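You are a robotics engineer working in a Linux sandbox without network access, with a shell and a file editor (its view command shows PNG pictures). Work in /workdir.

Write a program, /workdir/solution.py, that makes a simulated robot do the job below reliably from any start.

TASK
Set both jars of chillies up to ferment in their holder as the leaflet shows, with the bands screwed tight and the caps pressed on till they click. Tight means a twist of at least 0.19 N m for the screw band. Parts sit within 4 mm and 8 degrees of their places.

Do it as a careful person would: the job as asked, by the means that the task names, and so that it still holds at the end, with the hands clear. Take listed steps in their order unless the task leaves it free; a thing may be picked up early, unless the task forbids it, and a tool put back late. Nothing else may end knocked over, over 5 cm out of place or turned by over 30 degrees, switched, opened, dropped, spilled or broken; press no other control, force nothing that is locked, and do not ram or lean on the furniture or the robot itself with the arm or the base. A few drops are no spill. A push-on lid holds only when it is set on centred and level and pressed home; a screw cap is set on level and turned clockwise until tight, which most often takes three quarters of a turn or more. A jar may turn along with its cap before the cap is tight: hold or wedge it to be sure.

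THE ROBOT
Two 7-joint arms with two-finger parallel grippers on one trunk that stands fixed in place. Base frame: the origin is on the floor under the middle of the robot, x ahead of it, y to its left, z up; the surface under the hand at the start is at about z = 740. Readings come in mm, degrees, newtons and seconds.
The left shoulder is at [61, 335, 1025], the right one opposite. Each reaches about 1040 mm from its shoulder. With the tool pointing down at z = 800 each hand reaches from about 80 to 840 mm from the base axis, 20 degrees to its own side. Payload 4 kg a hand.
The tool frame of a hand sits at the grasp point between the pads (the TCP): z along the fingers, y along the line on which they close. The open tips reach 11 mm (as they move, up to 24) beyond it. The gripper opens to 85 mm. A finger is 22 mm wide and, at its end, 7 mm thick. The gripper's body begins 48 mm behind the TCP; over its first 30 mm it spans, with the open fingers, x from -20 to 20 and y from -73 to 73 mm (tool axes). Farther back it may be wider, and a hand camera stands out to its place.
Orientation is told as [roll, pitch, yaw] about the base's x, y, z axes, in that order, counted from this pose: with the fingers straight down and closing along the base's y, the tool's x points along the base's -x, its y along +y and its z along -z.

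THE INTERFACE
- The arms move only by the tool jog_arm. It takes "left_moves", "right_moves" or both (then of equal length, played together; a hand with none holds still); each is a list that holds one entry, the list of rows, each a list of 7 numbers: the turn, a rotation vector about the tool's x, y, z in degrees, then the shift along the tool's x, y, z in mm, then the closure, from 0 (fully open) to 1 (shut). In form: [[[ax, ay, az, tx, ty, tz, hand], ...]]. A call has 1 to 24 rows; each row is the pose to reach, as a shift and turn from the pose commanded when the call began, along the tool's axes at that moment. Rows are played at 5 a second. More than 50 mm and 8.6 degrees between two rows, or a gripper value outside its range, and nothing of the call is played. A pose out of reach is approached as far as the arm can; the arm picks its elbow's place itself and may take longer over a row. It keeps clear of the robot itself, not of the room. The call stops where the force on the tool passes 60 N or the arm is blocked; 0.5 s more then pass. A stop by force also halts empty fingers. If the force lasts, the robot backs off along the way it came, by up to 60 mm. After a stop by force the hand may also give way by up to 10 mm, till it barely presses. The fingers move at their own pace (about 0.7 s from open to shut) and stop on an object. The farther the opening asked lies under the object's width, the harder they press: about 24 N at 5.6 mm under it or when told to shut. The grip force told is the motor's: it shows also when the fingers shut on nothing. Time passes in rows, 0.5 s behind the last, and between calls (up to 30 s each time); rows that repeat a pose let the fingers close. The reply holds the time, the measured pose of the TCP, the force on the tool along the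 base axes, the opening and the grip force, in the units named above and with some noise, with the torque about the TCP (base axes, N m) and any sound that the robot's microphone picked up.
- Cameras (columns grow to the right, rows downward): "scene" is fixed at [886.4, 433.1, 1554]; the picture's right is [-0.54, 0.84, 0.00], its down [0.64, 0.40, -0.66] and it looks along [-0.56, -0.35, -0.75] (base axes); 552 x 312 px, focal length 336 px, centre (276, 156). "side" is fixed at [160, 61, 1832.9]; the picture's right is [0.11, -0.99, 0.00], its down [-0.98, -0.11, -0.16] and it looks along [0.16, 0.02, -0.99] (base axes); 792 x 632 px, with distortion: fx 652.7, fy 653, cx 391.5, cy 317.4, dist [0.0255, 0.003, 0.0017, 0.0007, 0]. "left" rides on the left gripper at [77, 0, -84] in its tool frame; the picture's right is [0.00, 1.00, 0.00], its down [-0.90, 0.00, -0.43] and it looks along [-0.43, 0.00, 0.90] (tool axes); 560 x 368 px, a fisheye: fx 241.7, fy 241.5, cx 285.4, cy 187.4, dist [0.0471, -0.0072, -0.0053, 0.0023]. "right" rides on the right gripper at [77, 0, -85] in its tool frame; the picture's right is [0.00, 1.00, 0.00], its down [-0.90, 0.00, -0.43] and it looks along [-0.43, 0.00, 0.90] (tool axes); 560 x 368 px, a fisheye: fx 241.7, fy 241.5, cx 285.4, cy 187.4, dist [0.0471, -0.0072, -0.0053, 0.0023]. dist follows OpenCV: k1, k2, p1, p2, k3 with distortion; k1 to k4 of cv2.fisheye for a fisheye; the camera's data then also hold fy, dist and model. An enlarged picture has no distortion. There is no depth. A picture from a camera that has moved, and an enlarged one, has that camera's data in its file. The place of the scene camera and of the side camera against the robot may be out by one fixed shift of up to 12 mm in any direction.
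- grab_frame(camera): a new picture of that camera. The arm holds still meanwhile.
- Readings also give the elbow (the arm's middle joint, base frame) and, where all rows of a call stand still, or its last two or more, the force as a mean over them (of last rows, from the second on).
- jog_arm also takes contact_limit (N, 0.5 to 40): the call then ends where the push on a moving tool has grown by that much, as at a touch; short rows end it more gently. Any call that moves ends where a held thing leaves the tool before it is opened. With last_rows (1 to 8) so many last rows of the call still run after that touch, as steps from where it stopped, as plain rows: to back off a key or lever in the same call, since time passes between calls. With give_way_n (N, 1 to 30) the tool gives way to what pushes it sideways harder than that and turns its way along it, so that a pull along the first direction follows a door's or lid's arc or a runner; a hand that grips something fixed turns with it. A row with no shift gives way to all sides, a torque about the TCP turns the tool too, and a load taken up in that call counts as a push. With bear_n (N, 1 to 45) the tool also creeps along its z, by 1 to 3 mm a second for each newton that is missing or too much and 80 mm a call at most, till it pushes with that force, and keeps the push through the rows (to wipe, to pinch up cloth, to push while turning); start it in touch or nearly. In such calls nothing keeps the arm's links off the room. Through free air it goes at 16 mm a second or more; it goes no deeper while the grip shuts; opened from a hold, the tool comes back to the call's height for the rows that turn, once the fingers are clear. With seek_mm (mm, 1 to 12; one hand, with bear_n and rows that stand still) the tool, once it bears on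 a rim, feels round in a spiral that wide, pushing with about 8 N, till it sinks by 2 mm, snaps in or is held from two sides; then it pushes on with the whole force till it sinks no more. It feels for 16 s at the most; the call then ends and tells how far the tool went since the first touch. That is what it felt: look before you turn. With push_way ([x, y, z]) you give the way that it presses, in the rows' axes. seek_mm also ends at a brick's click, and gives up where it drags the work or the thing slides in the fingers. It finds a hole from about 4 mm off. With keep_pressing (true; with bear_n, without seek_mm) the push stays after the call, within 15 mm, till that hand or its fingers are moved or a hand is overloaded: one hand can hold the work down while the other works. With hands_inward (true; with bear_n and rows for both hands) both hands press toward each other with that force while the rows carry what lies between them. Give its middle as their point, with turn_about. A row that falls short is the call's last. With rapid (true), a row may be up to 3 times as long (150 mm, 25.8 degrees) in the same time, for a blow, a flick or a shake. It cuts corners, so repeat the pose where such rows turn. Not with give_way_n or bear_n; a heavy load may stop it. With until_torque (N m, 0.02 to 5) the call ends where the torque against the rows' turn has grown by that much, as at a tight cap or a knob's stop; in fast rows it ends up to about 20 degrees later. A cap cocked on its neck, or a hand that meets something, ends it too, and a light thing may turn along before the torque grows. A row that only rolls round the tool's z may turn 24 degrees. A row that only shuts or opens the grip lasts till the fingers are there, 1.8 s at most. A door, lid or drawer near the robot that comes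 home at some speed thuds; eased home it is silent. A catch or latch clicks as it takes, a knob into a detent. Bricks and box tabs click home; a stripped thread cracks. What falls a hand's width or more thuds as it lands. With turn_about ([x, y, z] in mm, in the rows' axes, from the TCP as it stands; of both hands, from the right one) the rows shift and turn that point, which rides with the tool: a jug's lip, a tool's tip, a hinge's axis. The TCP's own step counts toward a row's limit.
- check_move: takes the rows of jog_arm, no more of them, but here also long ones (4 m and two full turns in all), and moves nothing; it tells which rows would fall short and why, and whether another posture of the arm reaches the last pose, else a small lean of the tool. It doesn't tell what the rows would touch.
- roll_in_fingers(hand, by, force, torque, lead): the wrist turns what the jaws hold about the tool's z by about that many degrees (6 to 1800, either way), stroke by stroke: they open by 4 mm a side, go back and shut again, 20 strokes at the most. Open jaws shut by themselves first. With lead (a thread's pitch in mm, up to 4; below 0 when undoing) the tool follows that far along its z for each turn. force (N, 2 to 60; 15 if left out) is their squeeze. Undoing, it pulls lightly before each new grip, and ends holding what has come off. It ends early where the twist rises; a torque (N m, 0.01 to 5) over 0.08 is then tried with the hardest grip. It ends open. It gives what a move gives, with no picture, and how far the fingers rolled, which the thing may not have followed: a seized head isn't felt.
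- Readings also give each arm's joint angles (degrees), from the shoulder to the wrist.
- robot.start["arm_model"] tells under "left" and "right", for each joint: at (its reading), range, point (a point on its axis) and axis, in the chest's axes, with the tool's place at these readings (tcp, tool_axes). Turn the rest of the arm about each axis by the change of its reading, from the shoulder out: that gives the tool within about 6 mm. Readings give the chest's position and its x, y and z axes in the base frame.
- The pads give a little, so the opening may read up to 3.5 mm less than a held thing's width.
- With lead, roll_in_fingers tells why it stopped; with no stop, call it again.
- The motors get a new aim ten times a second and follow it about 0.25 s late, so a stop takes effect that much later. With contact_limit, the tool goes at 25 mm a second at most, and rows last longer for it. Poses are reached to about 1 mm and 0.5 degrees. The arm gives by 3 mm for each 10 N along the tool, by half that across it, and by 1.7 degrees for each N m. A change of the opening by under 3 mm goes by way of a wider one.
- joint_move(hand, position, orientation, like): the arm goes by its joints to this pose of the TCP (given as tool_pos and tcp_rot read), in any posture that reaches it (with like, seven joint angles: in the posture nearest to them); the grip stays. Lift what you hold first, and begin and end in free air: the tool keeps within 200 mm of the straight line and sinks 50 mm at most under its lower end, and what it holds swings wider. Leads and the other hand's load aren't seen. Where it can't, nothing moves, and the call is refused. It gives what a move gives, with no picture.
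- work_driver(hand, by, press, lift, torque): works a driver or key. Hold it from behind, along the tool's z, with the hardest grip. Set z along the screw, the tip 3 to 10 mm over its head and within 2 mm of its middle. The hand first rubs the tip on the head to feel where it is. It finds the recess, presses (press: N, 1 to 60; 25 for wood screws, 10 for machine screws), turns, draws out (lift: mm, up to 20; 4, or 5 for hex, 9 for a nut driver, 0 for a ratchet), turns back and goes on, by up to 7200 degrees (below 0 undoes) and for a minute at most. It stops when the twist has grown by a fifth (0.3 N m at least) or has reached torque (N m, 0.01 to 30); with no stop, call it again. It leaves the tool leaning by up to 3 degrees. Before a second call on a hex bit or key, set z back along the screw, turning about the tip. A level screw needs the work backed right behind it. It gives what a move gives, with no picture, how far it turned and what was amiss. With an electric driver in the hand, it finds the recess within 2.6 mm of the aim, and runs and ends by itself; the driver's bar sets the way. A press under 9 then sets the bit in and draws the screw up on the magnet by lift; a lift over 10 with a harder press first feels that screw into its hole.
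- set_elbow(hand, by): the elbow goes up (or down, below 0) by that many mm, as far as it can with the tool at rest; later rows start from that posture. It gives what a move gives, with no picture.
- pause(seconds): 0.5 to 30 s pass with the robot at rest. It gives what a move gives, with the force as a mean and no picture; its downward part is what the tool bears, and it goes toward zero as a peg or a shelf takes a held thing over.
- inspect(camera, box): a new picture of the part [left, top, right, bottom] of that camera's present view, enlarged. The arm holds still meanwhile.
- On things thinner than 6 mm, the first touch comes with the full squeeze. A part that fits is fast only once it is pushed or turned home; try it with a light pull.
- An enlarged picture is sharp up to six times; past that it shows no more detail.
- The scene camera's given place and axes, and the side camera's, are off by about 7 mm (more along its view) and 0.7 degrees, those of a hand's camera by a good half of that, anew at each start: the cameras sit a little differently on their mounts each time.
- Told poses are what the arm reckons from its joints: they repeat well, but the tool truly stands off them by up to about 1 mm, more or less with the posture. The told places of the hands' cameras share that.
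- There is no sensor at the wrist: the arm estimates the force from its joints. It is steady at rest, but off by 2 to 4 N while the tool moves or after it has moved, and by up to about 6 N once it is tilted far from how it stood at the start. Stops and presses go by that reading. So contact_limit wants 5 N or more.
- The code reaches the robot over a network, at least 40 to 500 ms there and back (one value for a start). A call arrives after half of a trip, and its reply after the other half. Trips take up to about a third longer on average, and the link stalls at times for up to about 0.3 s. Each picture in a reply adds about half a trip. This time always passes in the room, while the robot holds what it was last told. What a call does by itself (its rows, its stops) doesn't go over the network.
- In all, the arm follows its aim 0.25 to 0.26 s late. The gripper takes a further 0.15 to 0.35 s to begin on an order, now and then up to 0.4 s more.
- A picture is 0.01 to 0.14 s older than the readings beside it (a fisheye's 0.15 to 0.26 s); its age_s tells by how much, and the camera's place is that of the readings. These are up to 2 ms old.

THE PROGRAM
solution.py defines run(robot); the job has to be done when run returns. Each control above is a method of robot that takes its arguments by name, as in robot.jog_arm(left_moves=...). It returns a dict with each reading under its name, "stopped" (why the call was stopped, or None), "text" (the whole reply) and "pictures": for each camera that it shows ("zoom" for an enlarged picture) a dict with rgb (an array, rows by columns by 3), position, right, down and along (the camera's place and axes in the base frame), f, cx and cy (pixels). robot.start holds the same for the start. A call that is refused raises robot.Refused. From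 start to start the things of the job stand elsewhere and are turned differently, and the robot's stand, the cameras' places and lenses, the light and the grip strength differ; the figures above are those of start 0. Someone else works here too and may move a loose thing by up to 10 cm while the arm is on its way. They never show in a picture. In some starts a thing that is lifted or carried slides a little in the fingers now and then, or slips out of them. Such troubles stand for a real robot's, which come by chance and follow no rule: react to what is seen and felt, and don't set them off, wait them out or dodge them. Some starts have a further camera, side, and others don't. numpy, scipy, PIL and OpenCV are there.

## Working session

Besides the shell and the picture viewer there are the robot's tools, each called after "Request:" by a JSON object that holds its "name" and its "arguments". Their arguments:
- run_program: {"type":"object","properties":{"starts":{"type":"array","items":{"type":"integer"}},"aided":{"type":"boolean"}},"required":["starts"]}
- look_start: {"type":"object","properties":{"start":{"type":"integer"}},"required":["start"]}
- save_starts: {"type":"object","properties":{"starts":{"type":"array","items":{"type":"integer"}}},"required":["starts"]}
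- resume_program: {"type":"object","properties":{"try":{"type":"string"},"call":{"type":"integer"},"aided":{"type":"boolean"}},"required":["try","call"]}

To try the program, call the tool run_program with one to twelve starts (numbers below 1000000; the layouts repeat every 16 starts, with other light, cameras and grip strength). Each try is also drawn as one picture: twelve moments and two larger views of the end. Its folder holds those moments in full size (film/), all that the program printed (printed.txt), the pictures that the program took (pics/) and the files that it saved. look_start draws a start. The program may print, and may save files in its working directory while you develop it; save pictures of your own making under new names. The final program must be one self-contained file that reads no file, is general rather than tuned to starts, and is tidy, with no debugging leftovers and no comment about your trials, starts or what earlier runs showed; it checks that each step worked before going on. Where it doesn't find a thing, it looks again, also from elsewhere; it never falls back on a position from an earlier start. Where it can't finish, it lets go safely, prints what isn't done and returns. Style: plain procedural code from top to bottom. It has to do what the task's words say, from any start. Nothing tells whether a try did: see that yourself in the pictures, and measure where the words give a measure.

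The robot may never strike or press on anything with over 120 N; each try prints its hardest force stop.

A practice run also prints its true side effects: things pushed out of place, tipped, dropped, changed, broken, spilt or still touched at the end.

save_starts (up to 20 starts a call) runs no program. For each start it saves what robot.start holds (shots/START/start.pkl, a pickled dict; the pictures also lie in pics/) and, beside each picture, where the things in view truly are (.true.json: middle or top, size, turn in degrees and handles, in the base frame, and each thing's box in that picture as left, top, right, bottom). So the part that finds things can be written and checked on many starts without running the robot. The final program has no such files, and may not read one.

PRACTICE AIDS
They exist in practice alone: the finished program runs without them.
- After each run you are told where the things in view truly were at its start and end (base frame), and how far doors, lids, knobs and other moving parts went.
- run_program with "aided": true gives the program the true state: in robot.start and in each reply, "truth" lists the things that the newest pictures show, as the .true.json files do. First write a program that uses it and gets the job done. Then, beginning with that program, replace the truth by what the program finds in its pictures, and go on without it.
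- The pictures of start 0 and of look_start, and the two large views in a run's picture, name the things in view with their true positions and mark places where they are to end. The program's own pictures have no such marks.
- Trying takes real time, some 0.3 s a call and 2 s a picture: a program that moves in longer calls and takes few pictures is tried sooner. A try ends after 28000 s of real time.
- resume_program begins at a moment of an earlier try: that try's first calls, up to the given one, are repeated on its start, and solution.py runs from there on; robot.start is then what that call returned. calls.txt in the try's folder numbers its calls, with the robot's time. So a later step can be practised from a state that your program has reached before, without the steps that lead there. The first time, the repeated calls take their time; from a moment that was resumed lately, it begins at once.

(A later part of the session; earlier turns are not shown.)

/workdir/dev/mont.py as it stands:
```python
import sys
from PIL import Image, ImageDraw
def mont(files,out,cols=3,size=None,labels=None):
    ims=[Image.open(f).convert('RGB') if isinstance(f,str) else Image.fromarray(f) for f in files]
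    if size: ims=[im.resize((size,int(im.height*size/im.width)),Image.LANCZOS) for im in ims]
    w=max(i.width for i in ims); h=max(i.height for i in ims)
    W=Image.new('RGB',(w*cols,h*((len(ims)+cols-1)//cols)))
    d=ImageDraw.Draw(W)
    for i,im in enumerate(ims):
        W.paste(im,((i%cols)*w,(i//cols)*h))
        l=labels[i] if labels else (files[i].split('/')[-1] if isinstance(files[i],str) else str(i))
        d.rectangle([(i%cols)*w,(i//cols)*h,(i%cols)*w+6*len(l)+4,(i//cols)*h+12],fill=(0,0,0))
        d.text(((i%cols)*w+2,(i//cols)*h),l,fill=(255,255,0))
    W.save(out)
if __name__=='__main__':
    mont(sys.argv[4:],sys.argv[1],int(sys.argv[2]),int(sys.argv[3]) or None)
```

View /tmp/m0.png

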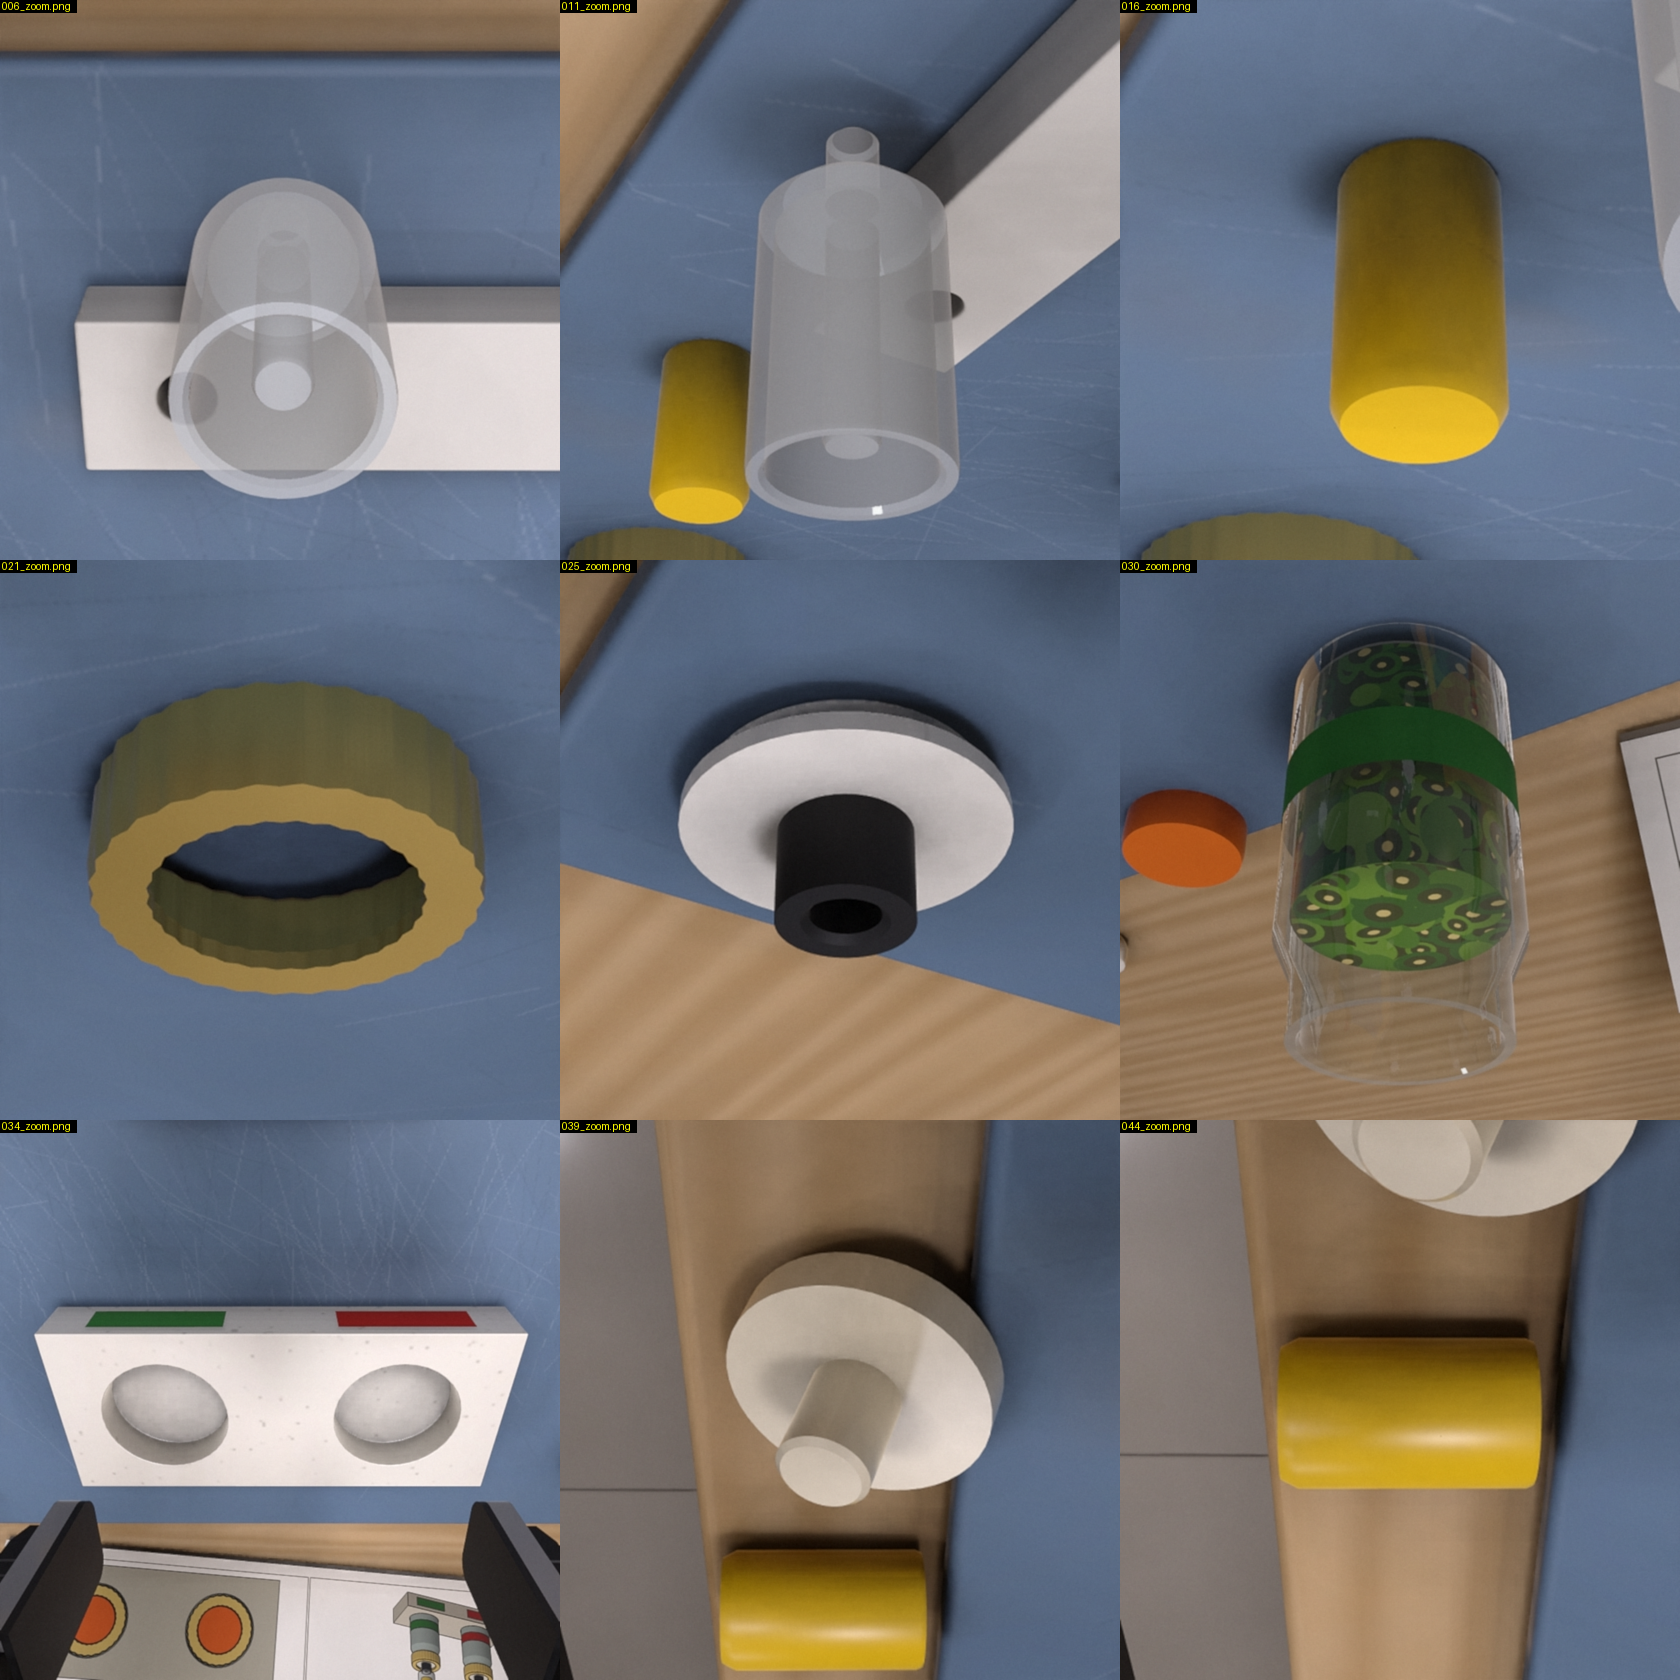

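```bash
cd /workdir; cat > dev/x_core.py <<'EOF'
import time, pickle, json
import numpy as np, cv2
from scipy.spatial.transform import Rotation as Rot
R0=np.diag([-1.,1.,-1.])
S={'left':dict(grip=0.),'right':dict(grip=0.)}
SH={'left':np.array([61,335.]),'right':np.array([61,-335.])}
def az(h,p): return np.degrees(np.arctan2(p[1]-SH[h][1],p[0]-SH[h][0]))
def split(R):
    z=-R[:,2]; ax=np.cross([0,0,1],z); n=np.linalg.norm(ax)
    lean=ax/max(n,1e-12)*np.degrees(np.arctan2(n,z[2]))
    Y=Rot.from_rotvec(lean,degrees=True).as_matrix().T@R@R0
    return np.degrees(np.arctan2(Y[1,0],Y[0,0])),lean
def ori(yaw,lean=(0,0,0)):
    return Rot.from_rotvec(lean,degrees=True).as_matrix()@Rot.from_euler('z',yaw,degrees=True).as_matrix()@R0
def note(r):
    S['last']=r
    for h in ('left','right'):
        if h+'_tool_pos' in r:
            s=S[h]
            s.update(p=np.array(r[h+'_tool_pos'],float),R=Rot.from_euler('xyz',r[h+'_tcp_rot'],degrees=True).as_matrix()@R0,q=r.get(h+'_joint angles'),w=r.get(h+'_gripper_width'))
            yaw,s['lean']=split(s['R'])
            guess=az(h,s['p'])-180+s['q'][6]*(1 if h=='right' else -1)
            s['yaw']=yaw+360*round((guess-yaw)/360)
    return r
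def say(tag,h,r):
    s=S[h]
    print(tag,h,s['p'],'yaw %.1f'%s['yaw'],s['lean'][:2].round(1),'q7',s['q'][6],'F',r.get(h+'_contact_force'),'T',r.get(h+'_wrist_torque'),'w',s['w'],r.get(h+'_grip_force'),r['stopped'],'t',r['time'],[l for l in r['text'].split('\n') if not l.startswith(('left_','right_','chest','time'))])
def go(robot,h,p=None,yaw=None,lean=None,grip=None,step=45,hold=0,**kw):
    s=S[h]
    if grip is not None: s['grip']=grip
    p=s['p'].copy() if p is None else np.array(p,float)
    yaw=s['yaw'] if yaw is None else yaw
    lean=s['lean'] if lean is None else np.array(lean,float)
    while True:
        n=max(1,int(np.ceil(max(np.linalg.norm(p-s['p'])/step,(abs(yaw-s['yaw'])+np.linalg.norm(lean-s['lean']))/8.3))))
        m=min(n,20)
        rows=[]
        for k in range(1,m+1):
            a=k/n; R=ori(s['yaw']+a*(yaw-s['yaw']),s['lean']+a*(lean-s['lean']))
            rows.append([*Rot.from_matrix(s['R'].T@R).as_rotvec(degrees=True),*(s['R'].T@(p-s['p'])*a),s['grip']])
        rows+= [rows[-1]]*hold
        r=note(robot.jog_arm(**{h+'_moves':[np.array(rows).tolist()]},**kw))
        say('go %s'%p.round(1),h,r)
        if m==n or r['stopped']: return r
CAMP=np.array([77,0,-84.5]); CAMR=np.array([[0,1,0],[-.9034,0,-.4287],[-.4287,0,.9034]])
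def fish(h,X):
    s=S[h]; c=CAMR@(s['R'].T@(np.array(X,float)-s['p'])-CAMP)
    th=np.arctan2(np.hypot(c[0],c[1]),c[2]); k=[0.0471,-0.0072,-0.0053,0.0023]
    td=th*(1+k[0]*th**2+k[1]*th**4+k[2]*th**6+k[3]*th**8)
    pic=S['start']['pictures'][h]
    u=c[:2]/max(1e-9,np.hypot(c[0],c[1]))*td*pic['f']+[pic['cx'],pic['cy']]
    return u,np.linalg.norm(c),pic
LOG=[]
def zoom(robot,h,X,half,tag=''):
    u,d,pic=fish(h,X); a=pic['f']*np.arctan(half/d); H,W=pic['rgb'].shape[:2]
    box=[int(max(0,u[0]-a)),int(max(0,u[1]-a)),int(min(W,u[0]+a)),int(min(H,u[1]+a))]
    r=robot.inspect(camera=h,box=box); p=r['pictures']['zoom']
    print('zoom',tag,box,p['f'],p['cx'],p['cy'],p['rgb'].shape)
    LOG.append(dict(tag=tag,hand=h,X=list(map(float,X)),p=S[h]['p'].tolist(),R=S[h]['R'].tolist(),w=S[h]['w'],q=S[h]['q'],pos=list(map(float,p['position'])),truth=r.get('truth')))
    json.dump(LOG,open('log.json','w'))
    return p
def aim(X,yaw,lean,dist,off=25):
    R=ori(yaw,lean); d=np.array([-np.sin(np.radians(off)),0,np.cos(np.radians(off))])
    return np.array(X,float)-R@(CAMP+dist*d)
EOF
cat dev/x_core.py > solution.py; cat >> solution.py <<'EOF'
def run(robot):
    S['start']=robot.start; note(robot.start)
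    T=robot.start['truth']; T=T['things'] if isinstance(T,dict) else T
    H=[t for t in T if t['name']=='jar holder'][0]; hc=np.array([*H['centre'][:2],780.]); by=hc[1]; bx=hc[0]-50
    home={'left':-90,'right':-270}; sg={'left':1,'right':-1}
    park=lambda h: go(robot,h,[330,by+sg[h]*380,1080],home[h],[0,0,0])
    go(robot,'right',[330,-330,1080],-180,[0,0,0])
    go(robot,'left',[450,100,1100],-90,[0,0,0])
    zoom(robot,'left',[520,60,780],280,'first')
    for h in ('left','right'):
        for yaw,lean,dist in [(-90,[0,0,0],330),(-90,[0,0,0],225),(-180,[0,0,0],225),(-270,[0,0,0],225),(-270,[0,0,0],330),(-180,[0,-20,0],250)]:
            go(robot,h,aim(hc,yaw,lean,dist,20),yaw,lean); zoom(robot,h,hc,125,'calib')
        for dy in (100,300):
            X=[bx,by+sg[h]*dy,755]
            go(robot,h,aim(X,home[h],[0,0,0],400,8),home[h],[0,0,0]); zoom(robot,h,X,225,'survey')
        mine=[t for t in T if t['size'][0]<60 and 'drum' not in t['name'] and (t['centre'][1]-by)*sg[h]>=0]
        mine.sort(key=lambda t:-t['centre'][1]*sg[h])
        for t in mine:
            c=t['centre']; yaw=home[h] if (c[1]-by)*sg[h]<250 else -360-home[h]
            go(robot,h,[c[0],c[1],930 if 'jar' in t['name'] else 885],yaw,[0,0,0])
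            zoom(robot,h,c,75 if 'jar' in t['name'] else 50,t['name'])
        go(robot,h,S[h]['p']+[0,0,150]); park(h)
EOF
```

```text
(no output)
```

Request:
{"name": "run_program", "arguments": {"starts": [0,3,12], "aided": true}}

```text
start 0: the program ran to its end; ended at 94 s after 72 calls; force stops 0; side effects: none; picture: runs/004_start0/film.png
truly, at the start (base frame, mm): red chilli jar middle [574.0, 419.0, 800.0], turned -80.0 degrees; pickling weight middle [516.0, 245.0, 763.0], turned -114.0 degrees; grommet lid middle [392.0, 280.0, 762.0], turned 71.0 degrees; airlock cup middle [296.0, 355.0, 783.0], turned 150.0 degrees; airlock bell middle [302.0, -46.0, 768.0], turned 36.0 degrees; green chilli jar middle [547.0, -173.0, 800.0], turned -94.0 degrees; pickling weight middle [242.0, -85.0, 758.0], turned -125.0 degrees; grommet lid middle [302.0, -276.0, 762.0], turned -58.0 degrees; airlock cup middle [291.0, 38.0, 783.0], turned 103.0 degrees; airlock bell middle [238.0, -145.0, 750.0], turned 89.0 degrees; screw band middle [292.0, 249.0, 758.0], turned -12.0 degrees; airlock cap middle [275.0, 174.0, 756.0], turned 75.0 degrees; screw band middle [341.0, -168.0, 758.0], turned 38.0 degrees; airlock cap middle [564.0, -264.0, 756.0], turned -38.0 degrees; jar holder middle [470.0, 60.0, 765.0], turned -90.0 degrees; blue prep board middle [420.0, 60.0, 753.0], turned -90.0 degrees
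truly, at the end (base frame, mm): red chilli jar middle [574.0, 419.0, 800.0], turned -80.0 degrees; pickling weight middle [516.0, 245.0, 763.0], turned -114.0 degrees; grommet lid middle [392.0, 280.0, 762.0], turned 71.0 degrees; airlock cup middle [296.0, 355.0, 783.0], turned 150.0 degrees; airlock bell middle [302.0, -46.0, 768.0], turned 36.0 degrees; green chilli jar middle [547.0, -173.0, 800.0], turned -94.0 degrees; pickling weight middle [242.0, -85.0, 758.0], turned -125.0 degrees; grommet lid middle [302.0, -276.0, 762.0], turned -58.0 degrees; airlock cup middle [291.0, 38.0, 783.0], turned 103.0 degrees; airlock bell middle [238.0, -145.0, 750.0], turned 89.0 degrees; screw band middle [292.0, 249.0, 758.0], turned -12.0 degrees; airlock cap middle [275.0, 174.0, 756.0], turned 75.0 degrees; screw band middle [341.0, -168.0, 758.0], turned 38.0 degrees; airlock cap middle [564.0, -264.0, 756.0], turned -38.0 degrees; brown drumette middle [570.0, -388.0, 758.0], turned -176.0 degrees; yellow drumette middle [570.0, -449.0, 759.0], turned -2.0 degrees
right joints allow a turn about the tool's z of: [310.0, -140.0]"]
zoom airlock cap [233, 112, 338, 216] 1234.4 279.2 406.4 (560, 560, 3)
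go [ 547. -173.  930.] right [ 547.4 -180.8  926.5] yaw -253.6 [ 0.1 -0.3] q7 -55.9 F [-0.2, -2.8, -2.2] T [0.34, 0.05, 0.09] w 85.1 0.1 None t 82.3 ["right joints allow a turn about the tool's z of: [130.0, -310.0]"]
go [ 547. -173.  930.] right [ 547.4 -173.3  929.9] yaw -269.9 [-0.3 -0.2] q7 -72.0 F [0.1, -2.9, -0.3] T [0.48, 0.07, 0.06] w 85.1 0.0 None t 83.5 ["right joints allow a turn about the tool's z of: [120.0, -330.0]"]
zoom green chilli jar [209, 87, 363, 241] 808.8 277.5 368.9 (560, 560, 3)
go [ 341. -168.  885.] right [ 340.  -168.1  886.1] yaw -269.9 [0.3 0. ] q7 -69.6 F [0.5, -0.6, -0.4] T [0.06, 0.17, 0.04] w 85.1 0.1 None t 85.3 ["right joints allow a turn about the tool's z of: [140.0, -360.0]"]
zoom screw band [231, 111, 336, 216] 1233.0 290.3 409.5 (560, 560, 3)
go [ 238. -145.  885.] right [ 237.5 -144.7  884.8] yaw -270.1 [0.1 0.1] q7 -79.9 F [-0.4, -1.5, 1.0] T [0.21, 0.0, 0.04] w 85.1 0.1 None t 86.6 ["right joints allow a turn about the tool's z of: [0.0, -310.0]"]
zoom airlock bell [233, 110, 335, 212] 1269.1 287.7 426.7 (560, 560, 3)
go [242. -85. 885.] right [242.2 -84.4 884.5] yaw -270.1 [-0.2  0.2] q7 -91.7 F [-0.2, -1.7, -0.3] T [0.22, 0.03, 0.11] w 85.1 0.1 None t 87.7 ["right joints allow a turn about the tool's z of: [0.0, -360.0]"]
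zoom pickling weight [232, 111, 338, 217] 1222.0 282.1 405.5 (560, 560, 3)
go [302. -46. 885.] right [303.1 -45.9 885.2] yaw -270.0 [-0.2  0. ] q7 -93.3 F [-0.1, -1.4, 0.6] T [0.16, 0.08, 0.11] w 85.1 0.0 None t 88.8 ["right joints allow a turn about the tool's z of: [10.0, -360.0]"]
zoom airlock bell [231, 113, 341, 223] 1178.2 276.8 380.7 (560, 560, 3)
go [291.  38. 885.] right [290.1  37.9 885.5] yaw -270.0 [-0.1 -0.2] q7 -109.7 F [-0.2, -0.6, -0.2] T [0.08, 0.01, 0.14] w 85.1 0.1 None t 90.0 ["right joints allow a turn about the tool's z of: [0.0, -360.0]"]
zoom airlock cup [226, 116, 343, 233] 1108.5 284.4 343.2 (560, 560, 3)
go [ 290.1   37.9 1035.5] right [ 290.1   36.5 1035.7] yaw -270.0 [ 0.2 -0.3] q7 -119.9 F [0.0, -0.2, 0.6] T [-0.05, 0.06, -0.02] w 85.1 0.1 None t 91.4 ["right joints allow a turn about the tool's z of: [50.0, -320.0]"]
go [ 330. -320. 1080.] right [ 331.6 -320.8 1079.7] yaw -270.0 [0.1 0.1] q7 -78.1 F [0.0, -2.2, -0.4] T [0.27, 0.09, 0.0] w 85.1 0.1 None t 94.2 ["right joints allow a turn about the tool's z of: [160.0, -260.0]"]

start 3: the program ran to its end; ended at 102 s after 72 calls; force stops 0; side effects: none; picture: runs/004_start3/film.png
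truly, at the start (base frame, mm): red chilli jar middle [657.0, 444.0, 795.0], turned 171.0 degrees; pickling weight middle [603.0, 349.0, 763.0], turned -76.0 degrees; grommet lid middle [472.0, 525.0, 762.0], turned 118.0 degrees; airlock cup middle [439.0, 447.0, 783.0], turned 167.0 degrees; airlock bell middle [290.0, 208.0, 758.0], turned 63.0 degrees; green chilli jar middle [592.0, -24.0, 800.0], turned -105.0 degrees; pickling weight middle [530.0, -228.0, 760.0], turned 43.0 degrees; grommet lid middle [373.0, -63.0, 762.0], turned 156.0 degrees; airlock cup middle [548.0, 318.0, 783.0], turned -170.0 degrees; airlock bell middle [529.0, -25.0, 768.0], turned 80.0 degrees; screw band middle [421.0, 357.0, 758.0], turned -16.0 degrees; airlock cap middle [355.0, 442.0, 756.0], turned 38.0 degrees; screw band middle [397.0, -203.0, 758.0], turned -23.0 degrees; airlock cap middle [638.0, -147.0, 753.0], turned -111.0 degrees; jar holder middle [520.0, 160.0, 765.0], turned -90.0 degrees; blue prep board middle [470.0, 160.0, 753.0], turned -90.0 degrees
truly, at the end (base frame, mm): red chilli jar middle [657.0, 444.0, 795.0], turned 171.0 degrees; pickling weight middle [603.0, 349.0, 763.0], turned -76.0 degrees; grommet lid middle [472.0, 525.0, 762.0], turned 118.0 degrees; airlock cup middle [439.0, 447.0, 783.0], turned 167.0 degrees; airlock bell middle [290.0, 208.0, 758.0], turned 63.0 degrees; green chilli jar middle [592.0, -24.0, 800.0], turned -105.0 degrees; pickling weight middle [530.0, -228.0, 760.0], turned 43.0 degrees; grommet lid middle [373.0, -63.0, 762.0], turned 156.0 degrees; airlock cup middle [548.0, 318.0, 783.0], turned -170.0 degrees; airlock bell middle [529.0, -25.0, 768.0], turned 80.0 degrees; screw band middle [421.0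, 357.0, 758.0], turned -16.0 degrees; airlock cap middle [355.0, 442.0, 756.0], turned 38.0 degrees; screw band middle [397.0, -203.0, 758.0], turned -23.0 degrees; airlock cap middle [638.0, -147.0, 753.0], turned -111.0 degrees; brown drumette middle [620.0, -288.0, 758.0], turned -176.0 degrees; yellow drumette middle [620.0, -349.0, 759.0], turned -2.0 degrees
 [0.1, -1.6, 0.5] T [0.08, 0.04, -0.19] w 85.2 0.1 None t 84.3 ["right joints allow a turn about the tool's z of: [290.0, -170.0]"]
go [ 530. -228.  885.] right [ 529.9 -227.8  885.2] yaw -90.0 [ 0.  -0.1] q7 66.1 F [-0.5, -1.5, -1.8] T [0.12, -0.05, -0.3] w 85.2 0.1 None t 85.5 ["right joints allow a turn about the tool's z of: [310.0, -150.0]"]
zoom pickling weight [232, 112, 338, 218] 1222.0 282.1 400.2 (560, 560, 3)
go [ 397. -203.  885.] right [ 396.3 -202.5  885.5] yaw -90.1 [-0.  -0.2] q7 57.3 F [-0.7, -1.5, 0.4] T [0.3, -0.15, -0.1] w 85.2 0.1 None t 87.2 ["right joints allow a turn about the tool's z of: [320.0, -180.0]"]
zoom screw band [232, 112, 338, 217] 1222.0 282.1 402.7 (560, 560, 3)
go [ 638. -147.  885.] right [ 638.5 -146.3  883.3] yaw -90.1 [0.  0.4] q7 63.4 F [-0.4, -2.2, 0.1] T [0.21, -0.2, -0.14] w 85.2 0.0 None t 89.2 ["right joints allow a turn about the tool's z of: [270.0, -130.0]"]
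zoom airlock cap [233, 112, 337, 216] 1247.2 282.1 407.8 (560, 560, 3)
go [373. -63. 885.] right [396.5 -71.9 885.1] yaw -253.8 [ 0.2 -0.5] q7 -98.9 F [-0.1, -2.0, -1.8] T [0.39, 0.0, -0.24] w 85.2 0.1 None t 94.0 ["right joints allow a turn about the tool's z of: [130.0, -350.0]"]
go [373. -63. 885.] right [373.1 -63.1 885.2] yaw -269.8 [-0.2  0.3] q7 -115.5 F [-0.4, -0.4, -1.8] T [0.07, -0.14, -0.24] w 85.2 0.1 None t 95.2 ["right joints allow a turn about the tool's z of: [110.0, -360.0]"]
zoom grommet lid [231, 113, 338, 220] 1212.4 284.8 391.4 (560, 560, 3)
go [529. -25. 885.] right [529.6 -24.4 884.6] yaw -269.6 [0.2 0.5] q7 -109.1 F [-1.1, -1.0, -1.0] T [0.05, -0.06, -0.02] w 85.2 0.0 None t 96.7 ["right joints allow a turn about the tool's z of: [90.0, -330.0]"]
zoom airlock bell [229, 112, 340, 222] 1166.8 284.3 385.1 (560, 560, 3)
go [592. -24. 930.] right [590.6 -24.9 930.6] yaw -270.2 [-0.1 -0.1] q7 -109.5 F [-0.7, -1.0, -1.6] T [0.08, -0.06, -0.26] w 85.2 0.1 None t 97.9 ["right joints allow a turn about the tool's z of: [80.0, -320.0]"]
zoom green chilli jar [207, 87, 360, 241] 813.7 287.2 369.4 (560, 560, 3)
go [ 590.6  -24.9 1080.6] right [ 590.1  -24.9 1080.6] yaw -270.2 [-0.1 -0.4] q7 -113.8 F [0.6, -1.0, 0.6] T [0.2, 0.08, -0.2] w 85.2 0.0 None t 99.5 ["right joints allow a turn about the tool's z of: [60.0, -300.0]"]
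go [ 330. -220. 1080.] right [ 329.6 -219.6 1079.3] yaw -270.1 [-0.  -0.2] q7 -114.2 F [0.0, -0.2, -0.8] T [0.0, 0.02, -0.19] w 85.2 0.0 None t 101.9 ["right joints allow a turn about the tool's z of: [60.0, -290.0]"]

start 12: the program ran to its end; ended at 133 s after 73 calls; force stops 0; side effects: none; picture: runs/004_start12/film.png
truly, at the start (base frame, mm): red chilli jar middle [595.0, 183.0, 800.0], turned 75.0 degrees; pickling weight middle [571.0, 398.0, 761.0], turned -56.0 degrees; grommet lid middle [431.0, 257.0, 762.0], turned -68.0 degrees; airlock cup middle [372.0, 111.0, 783.0], turned 64.0 degrees; airlock bell middle [364.0, 329.0, 768.0], turned -70.0 degrees; green chilli jar middle [532.0, -163.0, 800.0], turned -136.0 degrees; pickling weight middle [662.0, -352.0, 763.0], turned 61.0 degrees; grommet lid middle [344.0, -134.0, 757.0], turned -135.0 degrees; airlock cup middle [486.0, 15.0, 766.0], turned -95.0 degrees; airlock bell middle [494.0, -341.0, 768.0], turned -169.0 degrees; screw band middle [511.0, 219.0, 758.0], turned 105.0 degrees; airlock cap middle [653.0, 372.0, 756.0], turned 152.0 degrees; screw band middle [563.0, -354.0, 758.0], turned 72.0 degrees; airlock cap middle [374.0, -246.0, 756.0], turned 150.0 degrees; jar holder middle [570.0, 10.0, 765.0], turned -90.0 degrees; blue prep board middle [520.0, 10.0, 753.0], turned -90.0 degrees
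truly, at the end (base frame, mm): red chilli jar middle [626.0, 239.0, 800.0], turned 75.0 degrees; pickling weight middle [571.0, 398.0, 761.0], turned -56.0 degrees; grommet lid middle [431.0, 257.0, 762.0], turned -68.0 degrees; airlock cup middle [372.0, 111.0, 783.0], turned 64.0 degrees; airlock bell middle [364.0, 329.0, 768.0], turned -70.0 degrees; green chilli jar middle [532.0, -163.0, 800.0], turned -136.0 degrees; pickling weight middle [662.0, -352.0, 763.0], turned 61.0 degrees; grommet lid middle [344.0, -134.0, 757.0], turned -135.0 degrees; airlock cup middle [486.0, 15.0, 766.0], turned -95.0 degrees; airlock bell middle [494.0, -341.0, 768.0], turned -169.0 degrees; screw band middle [511.0, 219.0, 758.0], turned 105.0 degrees; airlock cap middle [653.0, 372.0, 756.0], turned 152.0 degrees; screw band middle [563.0, -354.0, 758.0], turned 72.0 degrees; airlock cap middle [374.0, -246.0, 756.0], turned 150.0 degrees
 0.08, -0.04] w 85.3 0.1 None t 108.4 ["right joints allow a turn about the tool's z of: [300.0, -150.0]"]
go [ 563. -354.  885.] right [ 563.4 -354.   885.7] yaw -90.1 [ 0.1 -0.1] q7 54.2 F [0.3, -0.1, 0.4] T [0.09, -0.02, 0.02] w 85.3 0.1 None t 109.7 ["right joints allow a turn about the tool's z of: [320.0, -130.0]"]
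zoom screw band [232, 111, 337, 217] 1230.2 284.9 406.4 (560, 560, 3)
go [ 662. -352.  885.] right [ 661.3 -350.9  884.3] yaw -90.2 [ 0.1 -0. ] q7 63.1 F [0.1, 0.0, -2.6] T [0.07, 0.03, -0.09] w 85.3 0.0 None t 112.0 ["right joints allow a turn about the tool's z of: [290.0, -120.0]"]
zoom pickling weight [232, 114, 340, 222] 1201.6 276.7 382.3 (560, 560, 3)
go [ 494. -341.  885.] right [ 495.1 -341.7  884.6] yaw -89.8 [-0.4 -0.1] q7 47.6 F [-1.8, 1.7, -1.2] T [-0.18, -0.29, 0.03] w 85.3 0.0 None t 115.2 ["right joints allow a turn about the tool's z of: [330.0, -150.0]"]
zoom airlock bell [228, 111, 339, 222] 1164.3 289.7 387.6 (560, 560, 3)
go [ 374. -246.  885.] right [ 373.1 -245.5  885.5] yaw -90.1 [ 0.2 -0.2] q7 27.8 F [0.7, 1.8, 0.5] T [-0.25, 0.03, -0.07] w 85.3 0.1 None t 117.5 ["right joints allow a turn about the tool's z of: [330.0, -180.0]"]
zoom airlock cap [233, 112, 338, 216] 1234.4 279.2 406.4 (560, 560, 3)
go [ 532. -163.  930.] right [ 517.8 -171.3  925.4] yaw -253.6 [0.  0.2] q7 -104.7 F [1.1, 0.7, -0.3] T [0.06, 0.05, 0.0] w 85.3 0.1 None t 123.8 ["right joints allow a turn about the tool's z of: [130.0, -320.0]"]
go [ 532. -163.  930.] right [ 532.3 -162.1  929.9] yaw -269.9 [0.1 0.2] q7 -119.6 F [-1.8, 0.6, 0.4] T [0.03, -0.39, 0.07] w 85.3 0.1 None t 125.2 ["right joints allow a turn about the tool's z of: [110.0, -340.0]"]
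zoom green chilli jar [208, 85, 362, 239] 806.5 281.3 376.1 (560, 560, 3)
go [ 344. -134.  885.] right [ 344.4 -133.9  885.1] yaw -270.3 [ 0.1 -0.1] q7 -136.7 F [0.8, 1.0, -0.3] T [-0.05, 0.0, -0.04] w 85.3 0.0 None t 128.5 ["right joints allow a turn about the tool's z of: [130.0, -360.0]"]
zoom grommet lid [233, 111, 338, 216] 1234.4 279.2 409.3 (560, 560, 3)
go [ 344.4 -133.9 1035.1] right [ 344.2 -133.7 1034.6] yaw -270.3 [ 0.2 -0.2] q7 -128.4 F [-0.8, 0.5, -2.8] T [-0.07, -0.25, -0.05] w 85.3 0.0 None t 130.9 ["right joints allow a turn about the tool's z of: [50.0, -360.0]"]
go [ 330. -370. 1080.] right [ 330.4 -369.5 1081.6] yaw -270.2 [-0.3  0. ] q7 -81.7 F [-1.1, 1.8, 0.3] T [-0.19, -0.13, -0.03] w 85.3 0.1 None t 133.1 ["right joints allow a turn about the tool's z of: [90.0, -260.0]"]
```

```bash
ls /workdir/runs /workdir/runs/004*
```

```text
/workdir/runs:
002_start0
003_start0
004_start0
004_start12
004_start3

/workdir/runs/004_start0:
calls.txt
film
film.png
log.json
pics
printed.txt
solution.py

/workdir/runs/004_start12:
calls.txt
film
film.png
log.json
pics
printed.txt
solution.py

/workdir/runs/004_start3:
calls.txt
film
film.png
log.json
pics
printed.txt
solution.py
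```

```bash
cd /workdir; python3 - <<'EOF'
import sys,json,glob
sys.path.insert(0,'dev')
from mont import mont
for s in (3,12):
    d=f'runs/004_start{s}'; L=json.load(open(d+'/log.json')); F=sorted(glob.glob(d+'/pics/*zoom.png'))
    a=[f for f,l in zip(F,L) if l['tag'] in('first','survey')]+[f for f,l in zip(F,L) if l['tag'] in('calib',)][:7]
    mont(a,f'/tmp/m{s}.png',4,420)
EOF
```

```text
(no output)
```

View /tmp/m12.png

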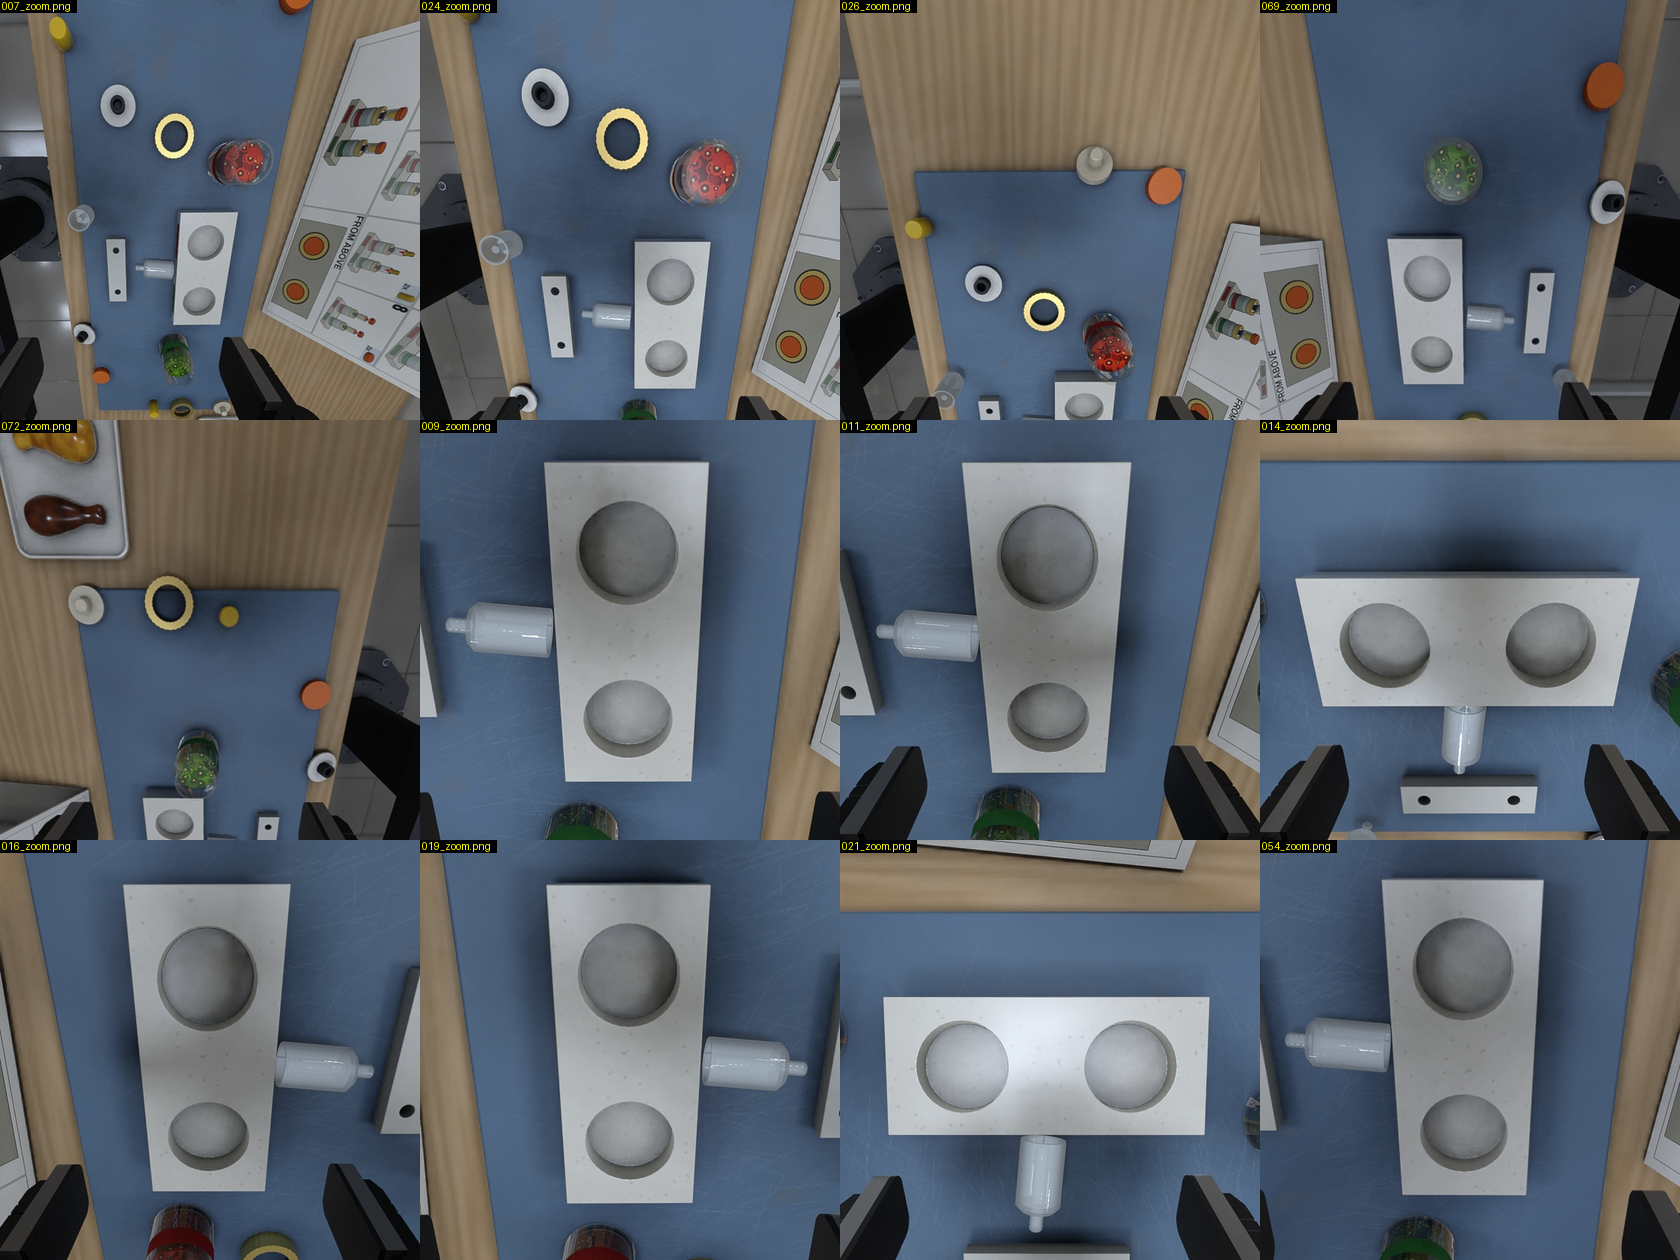

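```bash
cd /workdir; python3 - <<'EOF'
s=open('dev/x_core.py').read()
s=s.replace("R0=np.diag","def print(*a):\n    with open('log.txt','a') as f: f.write(' '.join(map(str,a))+'\\n')\nR0=np.diag",1)
old=open('dev/x_core.py').read()
sol=open('solution.py').read().replace(old,s)
open('dev/x_core.py','w').write(s); open('solution.py','w').write(sol)
import sys,json,glob
sys.path.insert(0,'dev')
from mont import mont
a=[]
for s in (3,12):
    d=f'runs/004_start{s}'; L=json.load(open(d+'/log.json')); F=sorted(glob.glob(d+'/pics/*zoom.png'))
    a+=[f for f,l in zip(F,L) if l['tag'] not in('first','survey','calib')]
mont(a,f'/tmp/m0.png',7,260)
EOF
```

```text
(no output)
```

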